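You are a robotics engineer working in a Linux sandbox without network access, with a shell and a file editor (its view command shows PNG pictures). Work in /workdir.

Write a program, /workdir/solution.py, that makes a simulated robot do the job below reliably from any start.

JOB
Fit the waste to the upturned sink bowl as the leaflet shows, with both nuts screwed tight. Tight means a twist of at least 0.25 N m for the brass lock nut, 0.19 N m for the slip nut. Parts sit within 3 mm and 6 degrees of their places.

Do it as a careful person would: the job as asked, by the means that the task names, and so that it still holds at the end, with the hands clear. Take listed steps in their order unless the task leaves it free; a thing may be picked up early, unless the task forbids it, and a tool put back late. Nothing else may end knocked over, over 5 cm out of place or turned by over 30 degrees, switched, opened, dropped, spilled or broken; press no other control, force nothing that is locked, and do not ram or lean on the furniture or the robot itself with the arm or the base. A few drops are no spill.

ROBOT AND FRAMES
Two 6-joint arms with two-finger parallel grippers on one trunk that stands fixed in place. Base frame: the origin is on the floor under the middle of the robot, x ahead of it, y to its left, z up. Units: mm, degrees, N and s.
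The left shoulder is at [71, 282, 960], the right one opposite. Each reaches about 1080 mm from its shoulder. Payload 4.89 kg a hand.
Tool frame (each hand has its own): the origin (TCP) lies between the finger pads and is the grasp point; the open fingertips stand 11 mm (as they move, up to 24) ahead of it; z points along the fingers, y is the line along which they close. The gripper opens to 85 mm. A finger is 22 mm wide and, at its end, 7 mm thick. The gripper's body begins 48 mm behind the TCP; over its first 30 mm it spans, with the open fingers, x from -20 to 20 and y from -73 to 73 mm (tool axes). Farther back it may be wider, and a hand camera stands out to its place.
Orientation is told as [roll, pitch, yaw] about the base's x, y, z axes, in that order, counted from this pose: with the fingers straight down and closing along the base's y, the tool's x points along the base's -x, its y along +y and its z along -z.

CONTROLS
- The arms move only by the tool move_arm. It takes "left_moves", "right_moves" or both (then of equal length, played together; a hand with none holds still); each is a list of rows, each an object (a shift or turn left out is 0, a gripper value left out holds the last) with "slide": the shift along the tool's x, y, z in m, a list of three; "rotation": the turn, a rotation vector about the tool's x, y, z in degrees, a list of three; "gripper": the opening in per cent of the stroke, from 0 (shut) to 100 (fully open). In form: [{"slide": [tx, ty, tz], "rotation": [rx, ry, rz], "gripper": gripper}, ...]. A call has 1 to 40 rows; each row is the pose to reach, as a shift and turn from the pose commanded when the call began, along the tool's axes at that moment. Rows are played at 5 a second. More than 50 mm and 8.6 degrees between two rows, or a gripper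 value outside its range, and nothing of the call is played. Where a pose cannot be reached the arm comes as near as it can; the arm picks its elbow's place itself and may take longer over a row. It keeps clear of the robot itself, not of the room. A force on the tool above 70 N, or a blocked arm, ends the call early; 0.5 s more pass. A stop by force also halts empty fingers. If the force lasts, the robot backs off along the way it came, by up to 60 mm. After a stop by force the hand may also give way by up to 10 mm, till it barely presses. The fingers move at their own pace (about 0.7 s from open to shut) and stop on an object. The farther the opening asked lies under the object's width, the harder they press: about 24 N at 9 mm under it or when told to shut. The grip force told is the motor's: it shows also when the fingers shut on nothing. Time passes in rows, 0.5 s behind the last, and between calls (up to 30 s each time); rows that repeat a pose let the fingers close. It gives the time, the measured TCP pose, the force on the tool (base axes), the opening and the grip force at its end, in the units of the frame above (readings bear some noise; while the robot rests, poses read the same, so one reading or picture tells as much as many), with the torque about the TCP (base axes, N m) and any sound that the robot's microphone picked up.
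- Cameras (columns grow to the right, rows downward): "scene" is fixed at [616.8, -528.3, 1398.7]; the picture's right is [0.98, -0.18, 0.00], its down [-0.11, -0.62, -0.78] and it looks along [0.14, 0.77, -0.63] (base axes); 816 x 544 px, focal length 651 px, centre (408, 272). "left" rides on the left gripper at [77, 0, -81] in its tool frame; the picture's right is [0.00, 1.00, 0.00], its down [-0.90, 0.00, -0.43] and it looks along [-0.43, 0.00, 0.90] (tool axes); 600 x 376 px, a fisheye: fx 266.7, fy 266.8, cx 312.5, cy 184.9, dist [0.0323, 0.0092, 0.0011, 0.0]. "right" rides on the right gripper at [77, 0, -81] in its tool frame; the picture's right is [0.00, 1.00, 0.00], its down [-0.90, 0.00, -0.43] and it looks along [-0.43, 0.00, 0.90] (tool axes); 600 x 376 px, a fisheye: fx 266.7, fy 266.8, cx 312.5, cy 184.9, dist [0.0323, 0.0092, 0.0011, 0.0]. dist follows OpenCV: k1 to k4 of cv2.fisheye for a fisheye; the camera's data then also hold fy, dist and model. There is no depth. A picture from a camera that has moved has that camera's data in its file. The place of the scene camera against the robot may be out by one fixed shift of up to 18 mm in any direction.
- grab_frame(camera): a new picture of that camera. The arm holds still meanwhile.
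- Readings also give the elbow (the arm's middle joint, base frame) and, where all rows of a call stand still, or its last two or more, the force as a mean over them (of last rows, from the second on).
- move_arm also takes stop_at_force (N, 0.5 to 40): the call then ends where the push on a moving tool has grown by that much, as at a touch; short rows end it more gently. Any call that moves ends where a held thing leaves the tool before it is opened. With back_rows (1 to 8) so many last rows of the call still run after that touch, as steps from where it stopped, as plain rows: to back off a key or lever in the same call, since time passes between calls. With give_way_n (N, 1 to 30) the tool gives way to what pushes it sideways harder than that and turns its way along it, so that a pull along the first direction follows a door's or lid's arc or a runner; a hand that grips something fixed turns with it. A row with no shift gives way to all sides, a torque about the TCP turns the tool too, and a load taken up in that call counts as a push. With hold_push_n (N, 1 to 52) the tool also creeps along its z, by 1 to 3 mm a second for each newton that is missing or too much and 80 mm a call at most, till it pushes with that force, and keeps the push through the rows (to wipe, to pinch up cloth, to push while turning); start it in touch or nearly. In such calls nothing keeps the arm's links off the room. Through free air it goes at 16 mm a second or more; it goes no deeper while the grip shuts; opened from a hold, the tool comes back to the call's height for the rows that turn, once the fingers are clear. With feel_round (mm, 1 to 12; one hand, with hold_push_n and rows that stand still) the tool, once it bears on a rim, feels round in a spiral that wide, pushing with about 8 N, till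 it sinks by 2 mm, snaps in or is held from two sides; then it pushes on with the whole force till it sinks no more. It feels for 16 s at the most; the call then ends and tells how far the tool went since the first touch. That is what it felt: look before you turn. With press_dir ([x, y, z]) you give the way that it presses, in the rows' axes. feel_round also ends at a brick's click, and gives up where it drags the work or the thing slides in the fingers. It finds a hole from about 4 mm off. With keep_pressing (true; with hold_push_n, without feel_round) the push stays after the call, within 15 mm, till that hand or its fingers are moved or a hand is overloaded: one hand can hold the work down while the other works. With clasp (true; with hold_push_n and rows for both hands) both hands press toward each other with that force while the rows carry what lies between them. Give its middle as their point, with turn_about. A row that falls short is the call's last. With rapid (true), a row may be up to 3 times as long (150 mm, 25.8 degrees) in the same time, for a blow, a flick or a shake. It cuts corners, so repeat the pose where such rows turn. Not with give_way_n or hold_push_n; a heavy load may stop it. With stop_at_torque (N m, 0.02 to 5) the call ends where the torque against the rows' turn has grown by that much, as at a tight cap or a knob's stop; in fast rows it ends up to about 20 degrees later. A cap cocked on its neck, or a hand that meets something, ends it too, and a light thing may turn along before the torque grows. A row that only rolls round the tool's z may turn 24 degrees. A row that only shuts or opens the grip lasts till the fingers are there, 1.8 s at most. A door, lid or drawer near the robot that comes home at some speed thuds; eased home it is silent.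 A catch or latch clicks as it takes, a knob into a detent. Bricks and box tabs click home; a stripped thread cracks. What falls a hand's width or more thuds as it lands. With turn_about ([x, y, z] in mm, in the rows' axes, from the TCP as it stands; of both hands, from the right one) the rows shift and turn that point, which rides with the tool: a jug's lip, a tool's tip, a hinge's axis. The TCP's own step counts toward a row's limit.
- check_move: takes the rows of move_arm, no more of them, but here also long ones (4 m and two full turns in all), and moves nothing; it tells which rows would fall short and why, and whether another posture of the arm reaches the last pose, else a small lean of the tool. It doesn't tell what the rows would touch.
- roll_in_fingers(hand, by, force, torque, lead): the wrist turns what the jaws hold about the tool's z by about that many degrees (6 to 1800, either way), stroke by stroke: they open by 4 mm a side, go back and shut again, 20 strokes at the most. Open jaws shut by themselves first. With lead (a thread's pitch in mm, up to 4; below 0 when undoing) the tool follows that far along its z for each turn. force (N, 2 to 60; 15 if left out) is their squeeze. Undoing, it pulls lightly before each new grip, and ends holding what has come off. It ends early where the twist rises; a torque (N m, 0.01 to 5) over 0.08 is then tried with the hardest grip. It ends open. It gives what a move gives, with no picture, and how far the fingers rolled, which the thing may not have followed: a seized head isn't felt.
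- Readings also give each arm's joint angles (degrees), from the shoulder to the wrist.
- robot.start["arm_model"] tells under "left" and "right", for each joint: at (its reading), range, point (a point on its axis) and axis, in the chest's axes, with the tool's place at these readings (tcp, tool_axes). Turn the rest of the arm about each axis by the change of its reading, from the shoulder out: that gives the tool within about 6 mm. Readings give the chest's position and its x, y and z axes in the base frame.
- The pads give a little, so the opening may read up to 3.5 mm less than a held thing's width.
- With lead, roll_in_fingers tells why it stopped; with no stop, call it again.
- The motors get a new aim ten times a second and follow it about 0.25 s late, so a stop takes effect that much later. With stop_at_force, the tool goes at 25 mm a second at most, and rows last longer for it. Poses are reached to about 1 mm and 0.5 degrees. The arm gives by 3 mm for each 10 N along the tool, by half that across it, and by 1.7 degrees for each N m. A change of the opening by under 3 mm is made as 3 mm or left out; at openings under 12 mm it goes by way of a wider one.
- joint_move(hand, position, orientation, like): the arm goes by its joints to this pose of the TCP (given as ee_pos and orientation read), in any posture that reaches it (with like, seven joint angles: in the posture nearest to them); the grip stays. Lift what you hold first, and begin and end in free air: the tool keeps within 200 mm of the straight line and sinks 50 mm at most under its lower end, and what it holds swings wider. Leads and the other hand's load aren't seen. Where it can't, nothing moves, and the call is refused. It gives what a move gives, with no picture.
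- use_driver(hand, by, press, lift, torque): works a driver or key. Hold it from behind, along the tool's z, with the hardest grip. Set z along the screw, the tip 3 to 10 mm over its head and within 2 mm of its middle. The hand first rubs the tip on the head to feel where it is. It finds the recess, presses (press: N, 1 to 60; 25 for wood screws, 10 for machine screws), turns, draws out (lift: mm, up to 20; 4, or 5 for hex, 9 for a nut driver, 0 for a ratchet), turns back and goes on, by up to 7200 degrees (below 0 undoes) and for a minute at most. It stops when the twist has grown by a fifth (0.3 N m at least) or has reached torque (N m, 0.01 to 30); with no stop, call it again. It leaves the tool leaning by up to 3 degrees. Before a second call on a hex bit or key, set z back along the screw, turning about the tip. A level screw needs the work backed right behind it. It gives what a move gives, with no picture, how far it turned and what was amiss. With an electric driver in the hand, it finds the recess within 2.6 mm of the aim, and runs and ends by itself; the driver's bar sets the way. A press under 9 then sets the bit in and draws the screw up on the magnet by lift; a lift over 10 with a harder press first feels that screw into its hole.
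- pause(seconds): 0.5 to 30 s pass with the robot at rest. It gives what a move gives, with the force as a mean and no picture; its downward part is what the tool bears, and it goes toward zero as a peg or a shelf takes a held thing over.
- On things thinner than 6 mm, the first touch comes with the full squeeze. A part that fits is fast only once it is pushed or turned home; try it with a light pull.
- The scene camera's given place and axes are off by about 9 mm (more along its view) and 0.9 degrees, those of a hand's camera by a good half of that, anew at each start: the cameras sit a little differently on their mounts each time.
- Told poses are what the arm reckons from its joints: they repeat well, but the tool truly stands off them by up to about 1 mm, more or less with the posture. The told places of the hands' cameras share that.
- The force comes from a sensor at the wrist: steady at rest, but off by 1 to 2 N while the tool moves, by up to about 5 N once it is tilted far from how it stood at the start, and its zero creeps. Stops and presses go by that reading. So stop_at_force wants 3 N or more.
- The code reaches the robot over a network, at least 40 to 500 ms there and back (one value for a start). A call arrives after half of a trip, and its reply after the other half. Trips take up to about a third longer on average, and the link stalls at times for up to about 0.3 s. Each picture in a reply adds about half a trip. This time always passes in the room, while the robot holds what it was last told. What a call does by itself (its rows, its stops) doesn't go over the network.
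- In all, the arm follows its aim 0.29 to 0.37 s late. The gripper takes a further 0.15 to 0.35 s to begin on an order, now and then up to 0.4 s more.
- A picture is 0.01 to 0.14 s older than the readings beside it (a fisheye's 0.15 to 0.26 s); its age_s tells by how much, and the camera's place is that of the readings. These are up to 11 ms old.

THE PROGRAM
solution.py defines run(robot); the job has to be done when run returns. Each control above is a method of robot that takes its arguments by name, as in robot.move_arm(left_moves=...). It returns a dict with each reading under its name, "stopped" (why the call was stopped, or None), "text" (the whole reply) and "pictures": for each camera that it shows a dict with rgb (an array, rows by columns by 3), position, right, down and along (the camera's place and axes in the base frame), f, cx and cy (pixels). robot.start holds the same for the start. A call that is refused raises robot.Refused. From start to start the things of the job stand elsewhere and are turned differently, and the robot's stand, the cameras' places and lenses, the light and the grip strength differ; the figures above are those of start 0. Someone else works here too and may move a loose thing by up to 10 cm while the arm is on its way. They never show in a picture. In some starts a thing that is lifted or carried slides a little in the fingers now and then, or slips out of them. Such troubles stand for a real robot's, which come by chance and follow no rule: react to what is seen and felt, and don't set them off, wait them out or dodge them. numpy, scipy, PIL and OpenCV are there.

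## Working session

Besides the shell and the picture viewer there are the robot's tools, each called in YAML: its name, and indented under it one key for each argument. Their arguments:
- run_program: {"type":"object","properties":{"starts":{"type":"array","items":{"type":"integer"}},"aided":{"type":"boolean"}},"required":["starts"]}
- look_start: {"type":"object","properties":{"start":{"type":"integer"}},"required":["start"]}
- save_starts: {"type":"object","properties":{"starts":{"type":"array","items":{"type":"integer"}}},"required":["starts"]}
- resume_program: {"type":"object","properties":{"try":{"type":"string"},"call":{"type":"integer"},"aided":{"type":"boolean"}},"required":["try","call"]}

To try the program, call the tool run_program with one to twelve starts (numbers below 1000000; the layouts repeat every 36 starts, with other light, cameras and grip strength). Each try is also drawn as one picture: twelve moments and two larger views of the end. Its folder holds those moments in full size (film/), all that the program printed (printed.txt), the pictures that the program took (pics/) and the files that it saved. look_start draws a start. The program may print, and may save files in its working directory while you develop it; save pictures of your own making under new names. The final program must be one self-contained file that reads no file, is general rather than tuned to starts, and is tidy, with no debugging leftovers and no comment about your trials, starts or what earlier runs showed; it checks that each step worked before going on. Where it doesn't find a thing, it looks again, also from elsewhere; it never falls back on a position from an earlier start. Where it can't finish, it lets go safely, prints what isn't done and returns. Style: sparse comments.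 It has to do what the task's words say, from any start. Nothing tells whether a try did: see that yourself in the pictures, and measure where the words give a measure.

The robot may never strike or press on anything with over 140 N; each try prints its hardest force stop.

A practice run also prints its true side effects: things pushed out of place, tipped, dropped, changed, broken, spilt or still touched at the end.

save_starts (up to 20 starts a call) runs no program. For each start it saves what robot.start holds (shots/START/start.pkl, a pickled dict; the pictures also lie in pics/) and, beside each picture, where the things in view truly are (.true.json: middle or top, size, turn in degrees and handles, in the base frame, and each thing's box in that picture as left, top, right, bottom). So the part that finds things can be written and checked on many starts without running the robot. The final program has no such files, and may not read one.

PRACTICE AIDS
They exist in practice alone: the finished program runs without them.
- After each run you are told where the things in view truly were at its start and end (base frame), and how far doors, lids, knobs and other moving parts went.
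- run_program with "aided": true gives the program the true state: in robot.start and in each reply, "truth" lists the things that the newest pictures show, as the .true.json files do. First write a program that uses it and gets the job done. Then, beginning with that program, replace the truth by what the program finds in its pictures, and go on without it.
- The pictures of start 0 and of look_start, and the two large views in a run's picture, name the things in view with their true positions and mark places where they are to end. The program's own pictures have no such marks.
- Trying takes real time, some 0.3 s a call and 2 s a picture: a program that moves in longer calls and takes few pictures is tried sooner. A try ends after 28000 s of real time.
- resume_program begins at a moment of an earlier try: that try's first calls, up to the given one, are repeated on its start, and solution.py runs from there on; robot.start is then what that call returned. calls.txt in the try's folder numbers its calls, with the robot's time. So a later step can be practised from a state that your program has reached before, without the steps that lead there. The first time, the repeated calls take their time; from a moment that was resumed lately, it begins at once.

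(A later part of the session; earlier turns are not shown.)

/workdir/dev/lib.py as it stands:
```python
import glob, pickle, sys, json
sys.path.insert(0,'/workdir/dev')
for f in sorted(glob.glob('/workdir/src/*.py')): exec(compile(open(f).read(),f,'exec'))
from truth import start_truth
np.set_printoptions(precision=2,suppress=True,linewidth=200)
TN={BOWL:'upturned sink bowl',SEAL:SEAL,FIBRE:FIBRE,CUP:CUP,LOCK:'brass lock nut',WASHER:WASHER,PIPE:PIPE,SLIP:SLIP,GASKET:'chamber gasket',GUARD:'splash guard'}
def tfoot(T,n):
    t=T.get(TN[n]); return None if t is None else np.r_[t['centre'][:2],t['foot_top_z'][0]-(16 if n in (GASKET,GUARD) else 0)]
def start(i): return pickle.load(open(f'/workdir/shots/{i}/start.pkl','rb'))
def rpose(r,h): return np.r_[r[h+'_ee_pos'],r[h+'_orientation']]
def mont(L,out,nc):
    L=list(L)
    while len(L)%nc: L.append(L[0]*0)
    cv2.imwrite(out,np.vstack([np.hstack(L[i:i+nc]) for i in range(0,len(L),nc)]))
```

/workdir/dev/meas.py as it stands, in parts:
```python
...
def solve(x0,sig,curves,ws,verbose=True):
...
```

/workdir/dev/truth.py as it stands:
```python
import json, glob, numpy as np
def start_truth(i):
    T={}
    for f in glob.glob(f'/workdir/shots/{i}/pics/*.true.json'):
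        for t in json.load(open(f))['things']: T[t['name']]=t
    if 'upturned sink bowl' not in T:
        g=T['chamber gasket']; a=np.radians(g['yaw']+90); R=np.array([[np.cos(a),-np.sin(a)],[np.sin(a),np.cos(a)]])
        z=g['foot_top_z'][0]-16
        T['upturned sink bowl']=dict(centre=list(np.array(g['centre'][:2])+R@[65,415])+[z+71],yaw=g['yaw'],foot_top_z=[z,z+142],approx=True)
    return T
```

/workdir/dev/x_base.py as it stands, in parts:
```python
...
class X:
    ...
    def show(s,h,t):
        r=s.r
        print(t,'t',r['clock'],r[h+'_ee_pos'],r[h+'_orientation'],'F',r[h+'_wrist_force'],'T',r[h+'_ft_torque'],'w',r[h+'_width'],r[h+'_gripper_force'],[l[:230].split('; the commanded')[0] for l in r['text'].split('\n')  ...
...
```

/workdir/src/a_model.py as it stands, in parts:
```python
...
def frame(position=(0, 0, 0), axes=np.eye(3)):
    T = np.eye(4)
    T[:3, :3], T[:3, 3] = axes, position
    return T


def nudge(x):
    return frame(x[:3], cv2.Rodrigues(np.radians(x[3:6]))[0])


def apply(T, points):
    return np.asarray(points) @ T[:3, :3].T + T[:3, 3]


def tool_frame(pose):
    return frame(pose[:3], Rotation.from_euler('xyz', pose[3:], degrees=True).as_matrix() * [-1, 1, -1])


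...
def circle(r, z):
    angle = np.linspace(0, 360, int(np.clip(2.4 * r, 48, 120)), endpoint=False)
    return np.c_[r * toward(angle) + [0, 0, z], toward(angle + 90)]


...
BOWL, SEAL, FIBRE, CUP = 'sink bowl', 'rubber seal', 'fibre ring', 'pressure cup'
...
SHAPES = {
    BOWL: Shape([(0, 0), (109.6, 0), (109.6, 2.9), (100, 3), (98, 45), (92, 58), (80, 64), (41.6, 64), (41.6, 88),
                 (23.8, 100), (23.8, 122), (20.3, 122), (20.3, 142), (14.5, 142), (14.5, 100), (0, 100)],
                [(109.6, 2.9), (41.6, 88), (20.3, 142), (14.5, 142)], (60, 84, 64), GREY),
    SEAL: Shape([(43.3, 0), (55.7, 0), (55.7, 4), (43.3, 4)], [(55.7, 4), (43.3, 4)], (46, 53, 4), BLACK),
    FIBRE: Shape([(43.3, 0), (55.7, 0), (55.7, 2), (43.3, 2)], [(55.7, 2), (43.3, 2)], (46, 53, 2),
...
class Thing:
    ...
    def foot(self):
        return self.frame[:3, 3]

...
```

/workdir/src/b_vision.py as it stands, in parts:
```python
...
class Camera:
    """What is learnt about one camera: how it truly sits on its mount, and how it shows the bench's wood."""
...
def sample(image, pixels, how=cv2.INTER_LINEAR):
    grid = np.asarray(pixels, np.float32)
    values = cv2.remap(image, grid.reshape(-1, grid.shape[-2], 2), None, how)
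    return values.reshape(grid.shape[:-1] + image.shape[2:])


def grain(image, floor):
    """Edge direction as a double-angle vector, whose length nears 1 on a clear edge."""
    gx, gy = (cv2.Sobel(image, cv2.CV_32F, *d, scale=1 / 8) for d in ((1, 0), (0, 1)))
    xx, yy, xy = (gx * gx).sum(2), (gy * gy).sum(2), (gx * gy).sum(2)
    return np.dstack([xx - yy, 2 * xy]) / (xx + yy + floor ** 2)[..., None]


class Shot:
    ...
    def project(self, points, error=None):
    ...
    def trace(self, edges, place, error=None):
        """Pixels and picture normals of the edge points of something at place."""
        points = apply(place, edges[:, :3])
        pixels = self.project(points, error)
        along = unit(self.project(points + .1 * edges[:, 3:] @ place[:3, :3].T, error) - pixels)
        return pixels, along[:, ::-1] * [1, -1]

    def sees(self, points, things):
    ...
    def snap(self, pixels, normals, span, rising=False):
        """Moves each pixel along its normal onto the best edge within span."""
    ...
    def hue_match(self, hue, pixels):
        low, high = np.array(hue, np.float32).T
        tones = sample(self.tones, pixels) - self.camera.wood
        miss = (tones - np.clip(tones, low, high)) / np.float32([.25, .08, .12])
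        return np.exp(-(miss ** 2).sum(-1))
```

View /workdir/v/a.jpg

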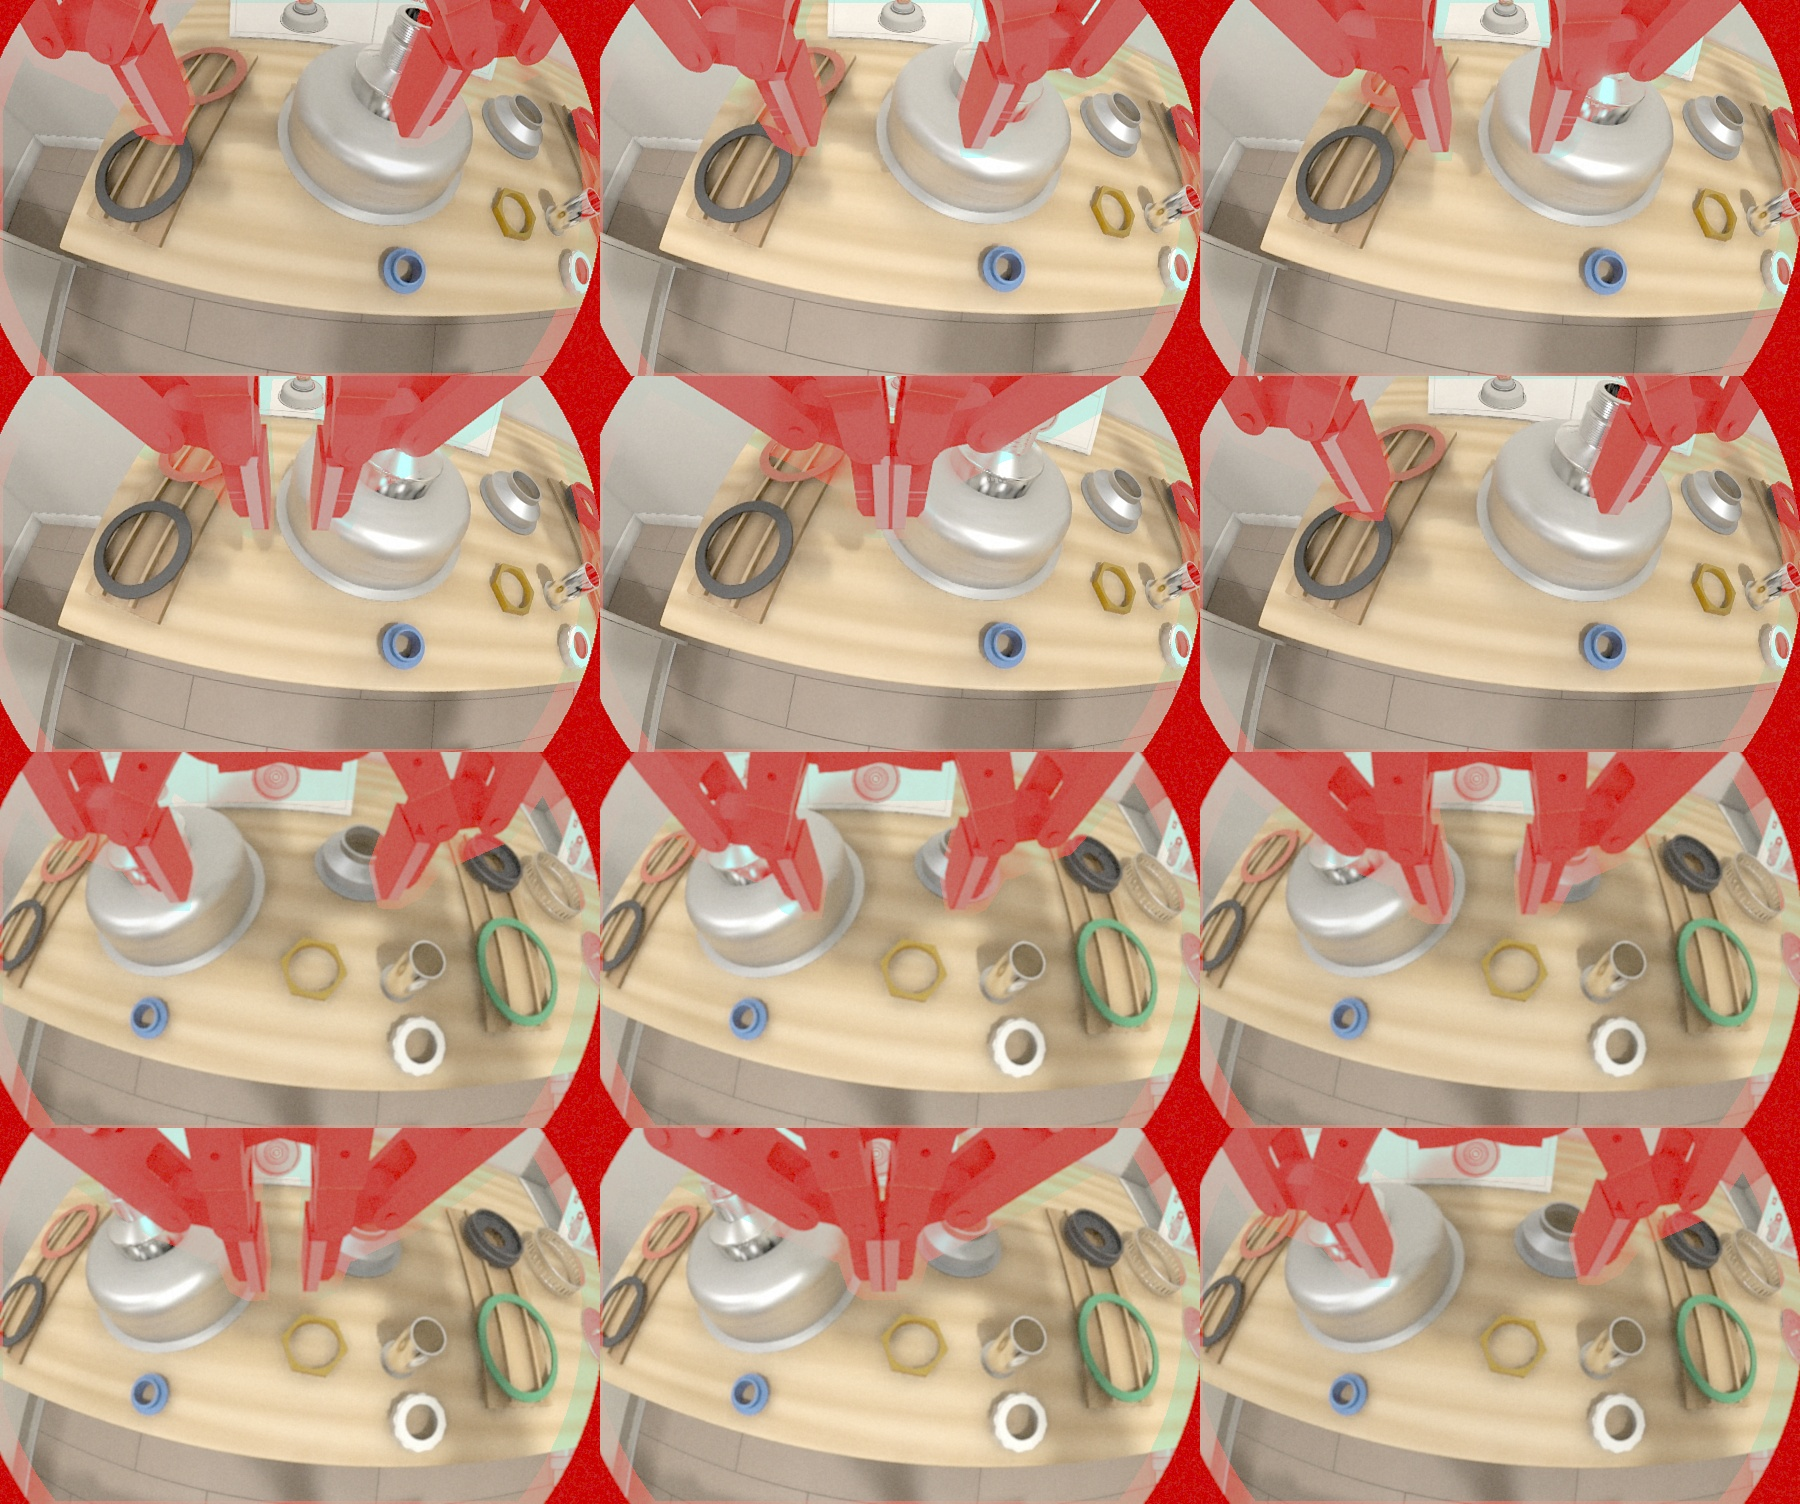

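```bash
cd /workdir && cat >> src/b_vision.py <<'E'


def adjust(terms, spread, spans):
    """Robust least squares that lays model edges onto picture edges; terms(x) lists what each picture should show."""
    spread = np.array(spread, float)
    axes, x = np.diag(spread)[spread > 0], np.zeros(np.count_nonzero(spread))
    for span in spans:
        targets = []
        for shot, edges, place, error, rising in terms(x @ axes):
            pixels, normals = shot.trace(edges, place, error)
            found, good = shot.snap(pixels, normals, span, rising)
            targets.append((found, normals * good[:, None]))

        def misses(x):
            return np.concatenate([((shot.project(apply(place, edges[:, :3]), error) - found) * normals).sum(1)
                                   for (shot, edges, place, error, _), (found, normals) in zip(terms(x @ axes), targets)])

        miss, step = misses(x), 0 * x
        slopes = np.array([(misses(x + d) - miss) / 1e-3 for d in np.eye(len(x)) * 1e-3])
        for _ in range(8):
            weighted = slopes * 2 / (1 + ((miss + step @ slopes) / (.25 * span + .1)) ** 2) ** 2
            step = -np.linalg.solve(weighted @ slopes.T + np.eye(len(x)), weighted @ miss + x)
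        x = x + step
    return x @ axes


def agreement(shot, edges, place, shifts=np.zeros((1, 3))):
    """How well the picture's edges run along the model's, for each shift of the model."""
    nx, ny = shot.trace(edges, place)[1].T
    found = sample(shot.grain, shot.project(apply(place, edges[:, :3]) + shifts[:, None]))
    return (found * np.c_[nx * nx - ny * ny, 2 * nx * ny]).sum(2).mean(1)


def visible_edges(shot, thing, others=()):
    return thing.shape.edges[shot.sees(apply(thing.frame, thing.shape.edges[:, :3]), [thing, *others])]


def likeness(shot, thing, others=()):
    """From 0 to 1: how clearly the picture shows the thing at its place."""
    edges = visible_edges(shot, thing, others)
    if len(edges) < 20:
        return 0.
    score = agreement(shot, edges, thing.frame)[0] * min(1, len(edges) / len(thing.shape.edges) + .6)
    if thing.shape.hue and shot.camera.wood is not None:
        inner, outer, z = thing.shape.band
        points = apply(thing.frame, circle((inner + outer) / 2, z)[:, :3])
        points = points[shot.sees(points, others)]
        score *= min(1, shot.hue_match(thing.shape.hue, shot.project(points)).mean() / .6) if len(points) else 0
    return score


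def lattice(spans, step):
    lines = [np.arange(-int(span / step), int(span / step) + 1) * step for span in spans]
    return np.stack(np.meshgrid(*lines), -1).reshape(-1, len(spans))


def refine(shots, thing, spread, others=(), search=(0, 0, 0)):
    """Fits a thing to pictures. spread is the doubt in its place and tilt, search the span tried first (own axes)."""
    shape, place, shot = thing.shape, thing.frame, shots[-1]
    edges = visible_edges(shot, thing, others)
    if len(edges) >= 20 and any(search):
        shifts = lattice(search, max(1, max(search) / 10)) @ place[:3, :3].T
        spins = np.arange(0, 360 / shape.flats[2], 5) if shape.flats else [0]
        spun = [place @ nudge([0, 0, 0, 0, 0, float(spin)]) for spin in spins]
        scores = np.array([agreement(shot, visible_edges(shot, Thing(thing.name, T), others), T, shifts) for T in spun])
        spin, shift = np.unravel_index(scores.argmax(), scores.shape)
        place = frame(shifts[shift]) @ spun[spin]
    views = [(s, visible_edges(s, Thing(thing.name, place), others)) for s in shots]
    views = [(s, edges) for s, edges in views if len(edges) >= 20]
    if not views:
        return Thing(thing.name, place)
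    top = frame([0, 0, shape.height])
    x = adjust(lambda x: [(s, edges, place @ top @ nudge(x) @ inv(top), None, False) for s, edges in views],
               [*spread, 5 if shape.flats else 0], (4, 3, 2, 2))
    found = Thing(thing.name, place @ top @ nudge(x) @ inv(top))
    found.quality = likeness(shot, found, others)
    return found


class Plan:
    """A picture laid flat on a level plane, to search for things that stand upright on that plane."""

    def __init__(self, shot, centre, span, cell=1.5):
        self.shot, self.centre, self.cell, self.half = shot, np.array(centre, float), cell, int(span / cell)
        self.points = lattice([self.half, self.half, 0], 1).reshape(2 * self.half + 1, -1, 3) * cell + centre
        self.pixels = shot.project(self.points)
        self.clear = sample(shot.clear, self.pixels)
        self.grain = grain(sample(shot.logs, self.pixels), .025 * cell) * self.clear[..., None]

    def ring_mean(self, field, inner, outer, z, weight=np.ones_like):
        eye = (self.shot.eye - self.centre) / self.cell
        scale = eye[2] / max(eye[2] - z / self.cell, .3 * eye[2])
        inner, outer = inner * scale / self.cell, outer * scale / self.cell
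        y, x = np.indices([2 * int(outer) + 5] * 2) - (int(outer) + 2)
        r = np.hypot(x, y)
        kernel = np.clip(1.3 - abs(r - np.clip(r, inner, outer)), 0, 1)
        mean = cv2.filter2D(field, -1, kernel / kernel.sum() * weight(2 * np.arctan2(y, x)), borderType=cv2.BORDER_CONSTANT)
        warp = np.c_[scale * np.eye(2), (1 - scale) * (eye[:2] + self.half)]
        return cv2.warpAffine(mean, warp, mean.shape, flags=cv2.INTER_LINEAR | cv2.WARP_INVERSE_MAP)

    def guesses(self, name, count, allowed=1):
        shape, (straight, slanted) = SHAPES[name], cv2.split(self.grain)
        score = np.mean([self.ring_mean(straight, r, r, z, np.cos) + self.ring_mean(slanted, r, r, z, np.sin)
                         for r, z in shape.rims], 0)
        if shape.hue and self.shot.camera.wood is not None:
            score = (score + .2) * self.ring_mean(self.shot.hue_match(shape.hue, self.pixels) * self.clear, *shape.band)
        score = score * allowed
        for _ in range(count):
            _, best, _, (column, row) = cv2.minMaxLoc(score)
            if best > .08:
                yield Thing(name, frame(self.points[row, column]), best)
            cv2.circle(score, (column, row), int(12 / self.cell), 0, -1)
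E
sed -i 's/    GUARD: Shape(.*/    GUARD: Shape([(0, 0), (47, 0), (47, 38), (0, 38)], [(45, 38)], (25, 42, 34), BLACK),/' src/a_model.py
cat > dev/t2.py <<'E'
exec(open('/workdir/dev/lib.py').read())
import time
for i in range(36):
    s=start(i); T=start_truth(i); b=tfoot(T,BOWL); o=f'{i:2d}'; t=time.time()
    for h in ('scene','left','right'):
        sh=Shot(s['pictures'][h],Camera(),*((tool_frame(rpose(s,h)),85) if h!='scene' else ()))
        pl=Plan(sh,[750,0,740],750,3)
        c=[(refine([sh],g,[10,10,15,0,0],search=(15,15,15)),g.quality) for g in pl.guesses(BOWL,3)]
        c.sort(key=lambda c:-c[0].quality)
        o+=' |'+' '.join(f'{norm(f.foot[:2]-b[:2]):4.0f}({g:.2f} {f.quality:.2f})' for f,g in c)
    print(o,round(time.time()-t,1))
E
python dev/t2.py
```

```text
 0 |  15(0.53 0.77)  398(0.40 0.55)  308(0.36 0.34) |   9(0.28 0.75)  150(0.37 0.31)  218(0.30 0.24) | 364(0.29 0.29)  244(0.30 0.26)  640(0.22 0.20) 2.1
 1 |  11(0.54 0.77)  232(0.35 0.25)  215(0.37 0.23) |  12(0.47 0.71)  109(0.39 0.40)  140(0.34 0.29) |   5(0.51 0.69)  209(0.36 0.32)  269(0.38 0.28) 1.9
 2 |  35(0.48 0.75)  220(0.38 0.29)  252(0.36 0.26) |   4(0.53 0.74)   87(0.38 0.37)  102(0.29 0.25) |   5(0.53 0.76)  251(0.31 0.33)  252(0.39 0.31) 2.0
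 3 |  30(0.51 0.78)  261(0.43 0.38)  196(0.35 0.26) | 237(0.34 0.31)  416(0.24 0.23)  280(0.26 0.22) |   3(0.40 0.63)  328(0.37 0.37)  376(0.35 0.33) 2.0
 4 |   5(0.57 0.82)  367(0.45 0.43)  316(0.42 0.35) | 187(0.32 0.35)  225(0.32 0.32)  250(0.36 0.32) | 336(0.31 0.31)  369(0.29 0.29)  317(0.32 0.27) 2.1
 5 |  13(0.49 0.79)  125(0.42 0.38)  188(0.36 0.26) | 377(0.26 0.29)  183(0.32 0.28)  244(0.38 0.27) | 363(0.38 0.33)  420(0.25 0.30)  277(0.25 0.25) 2.1
 6 |  13(0.61 0.76)  218(0.44 0.31)  284(0.46 0.30) | 225(0.39 0.38)  203(0.41 0.38)  222(0.22 0.19) |   5(0.36 0.72)  305(0.38 0.37)  357(0.34 0.26) 2.2
 7 |  10(0.50 0.76)  155(0.39 0.30)  248(0.33 0.27) | 221(0.33 0.35)  240(0.29 0.32)  238(0.35 0.30) |   2(0.44 0.71)  313(0.38 0.35)  301(0.35 0.31) 1.9
 8 |  18(0.51 0.73)  174(0.35 0.31)  237(0.38 0.29) | 249(0.26 0.31)  186(0.32 0.28)  239(0.33 0.27) | 282(0.36 0.35)  315(0.30 0.29)  231(0.29 0.23) 2.1
 9 |  37(0.53 0.77)  337(0.45 0.37)  331(0.40 0.29) |   3(0.50 0.71)  529(0.32 0.34)  239(0.33 0.29) | 216(0.36 0.35)  321(0.36 0.30)  288(0.32 0.28) 2.1
10 |  16(0.55 0.76)   62(0.40 0.33)  201(0.39 0.31) | 182(0.32 0.41)  223(0.30 0.34)  248(0.37 0.26) | 346(0.31 0.33)  286(0.33 0.32)  331(0.32 0.28) 2.1
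11 |  17(0.47 0.75)  150(0.42 0.37)  167(0.32 0.29) |   8(0.33 0.74)  202(0.37 0.33)  176(0.34 0.30) | 278(0.36 0.32)  232(0.34 0.27)  312(0.25 0.25) 1.9
12 |  10(0.52 0.82)  227(0.38 0.30)  185(0.38 0.25) | 173(0.39 0.34)  154(0.30 0.32)  243(0.36 0.31) | 277(0.34 0.33)  348(0.27 0.33)  287(0.33 0.28) 2.0
13 | 246(0.36 0.38)  284(0.36 0.29)  364(0.42 0.28) | 210(0.33 0.36)  228(0.34 0.29)  180(0.31 0.28) | 257(0.35 0.33)  225(0.35 0.30)  333(0.40 0.30) 2.0
14 |  15(0.61 0.78)  208(0.41 0.33)  269(0.46 0.30) | 178(0.38 0.36)  160(0.39 0.31)  196(0.28 0.21) |   8(0.44 0.68)  301(0.34 0.34)  358(0.31 0.30) 2.0
15 |   5(0.54 0.78)  139(0.38 0.34)  204(0.40 0.34) | 142(0.37 0.48)  252(0.34 0.37)  183(0.38 0.33) | 258(0.29 0.31)  356(0.37 0.29)  291(0.28 0.26) 2.0
16 |  11(0.49 0.80)  251(0.39 0.31)  131(0.38 0.26) | 141(0.30 0.36)  108(0.29 0.35)   84(0.35 0.33) |  12(0.47 0.68)  239(0.35 0.33)  286(0.30 0.30) 1.9
17 |  24(0.46 0.78)   77(0.32 0.27)  164(0.35 0.25) | 166(0.36 0.34)  123(0.29 0.33)  254(0.31 0.24) | 271(0.35 0.35)  257(0.36 0.32)  356(0.32 0.24) 1.9
18 |  30(0.55 0.72)  189(0.43 0.35)  314(0.45 0.30) | 239(0.34 0.30)  222(0.34 0.29)  157(0.33 0.27) |   5(0.48 0.76)  319(0.43 0.40)  354(0.40 0.34) 2.0
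19 |  18(0.50 0.69)  245(0.41 0.32)  162(0.37 0.25) | 163(0.37 0.35)  147(0.30 0.34)  240(0.35 0.30) |   7(0.44 0.69)  282(0.37 0.39)  354(0.29 0.27) 2.0
20 |  29(0.56 0.81)  154(0.42 0.37)  160(0.37 0.27) |  15(0.38 0.62)  230(0.39 0.35)  262(0.30 0.29) | 241(0.28 0.37)  369(0.31 0.29)  297(0.23 0.29) 1.9
21 |  21(0.53 0.79)  222(0.41 0.31)  276(0.42 0.29) | 116(0.32 0.41)  238(0.37 0.30)  236(0.32 0.28) | 229(0.33 0.33)  255(0.28 0.31)  318(0.33 0.30) 1.9
22 |   9(0.57 0.77)  382(0.35 0.48)  335(0.38 0.38) | 202(0.33 0.32)  185(0.35 0.31)  113(0.32 0.28) | 334(0.33 0.33)  249(0.36 0.32)  321(0.34 0.29) 1.9
23 |   8(0.46 0.66)  219(0.43 0.40)  345(0.46 0.29) |   3(0.39 0.61)  175(0.38 0.35)  202(0.37 0.32) |  93(0.24 0.36)  328(0.35 0.32)  295(0.29 0.27) 2.0
24 |  10(0.49 0.70)  280(0.48 0.45)  281(0.49 0.42) | 169(0.39 0.33)  101(0.27 0.26)  211(0.27 0.24) | 316(0.37 0.38)  357(0.37 0.32)  322(0.28 0.31) 2.1
25 |  24(0.56 0.82)   86(0.39 0.35)  261(0.40 0.34) |  12(0.30 0.69)  262(0.30 0.29)  229(0.35 0.29) |  13(0.40 0.64)  377(0.39 0.33)  332(0.38 0.33) 1.9
26 |  24(0.48 0.79)  244(0.46 0.45)  332(0.46 0.34) | 269(0.26 0.35)  174(0.31 0.31)  129(0.38 0.30) | 283(0.33 0.30)  232(0.31 0.29)  326(0.30 0.24) 2.0
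27 |  25(0.52 0.77)  186(0.37 0.29)   34(0.33 0.26) | 505(0.21 0.32)  220(0.19 0.28)  254(0.30 0.26) | 263(0.33 0.39)  318(0.40 0.34)  249(0.29 0.30) 1.9
28 |  15(0.53 0.74)  137(0.37 0.30)  250(0.37 0.28) |   2(0.29 0.68)  158(0.36 0.32)  262(0.35 0.28) |   5(0.45 0.65)  283(0.38 0.37)  344(0.38 0.32) 2.0
29 |  16(0.49 0.75)  389(0.44 0.47)  321(0.34 0.25) | 106(0.30 0.36)  169(0.34 0.27)  190(0.30 0.25) | 242(0.33 0.39)  276(0.33 0.27)  563(0.27 0.26) 2.0
30 |  26(0.34 0.40)  267(0.36 0.28)  237(0.36 0.27) | 259(0.36 0.37)  208(0.33 0.30)  141(0.31 0.23) |   6(0.44 0.73)  347(0.40 0.38)  302(0.41 0.36) 2.1
31 |  17(0.58 0.81)  203(0.45 0.35)  180(0.39 0.30) | 239(0.41 0.42)  231(0.30 0.35)  284(0.35 0.34) | 351(0.37 0.31)  270(0.32 0.30)  306(0.25 0.30) 2.0
32 |  26(0.56 0.81)  284(0.39 0.36)  376(0.37 0.29) |   4(0.30 0.70)  157(0.27 0.27)  117(0.27 0.25) |   6(0.41 0.63)  314(0.31 0.34)  243(0.20 0.22) 1.9
33 |  15(0.56 0.77)  398(0.39 0.60)  336(0.38 0.33) | 211(0.32 0.27)  249(0.30 0.25)  319(0.23 0.20) | 427(0.20 0.33)  298(0.24 0.28)  382(0.23 0.28) 1.8
34 |  35(0.55 0.78)  248(0.42 0.36)  315(0.48 0.32) |   8(0.40 0.65)  193(0.40 0.37)  247(0.33 0.30) | 326(0.38 0.33)  280(0.30 0.33)  358(0.34 0.32) 2.0
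35 |  24(0.52 0.76)  254(0.41 0.37)  236(0.37 0.34) |   7(0.35 0.60)  237(0.36 0.36)  206(0.37 0.34) | 238(0.37 0.36)  286(0.35 0.29)  341(0.30 0.26) 2.0
```

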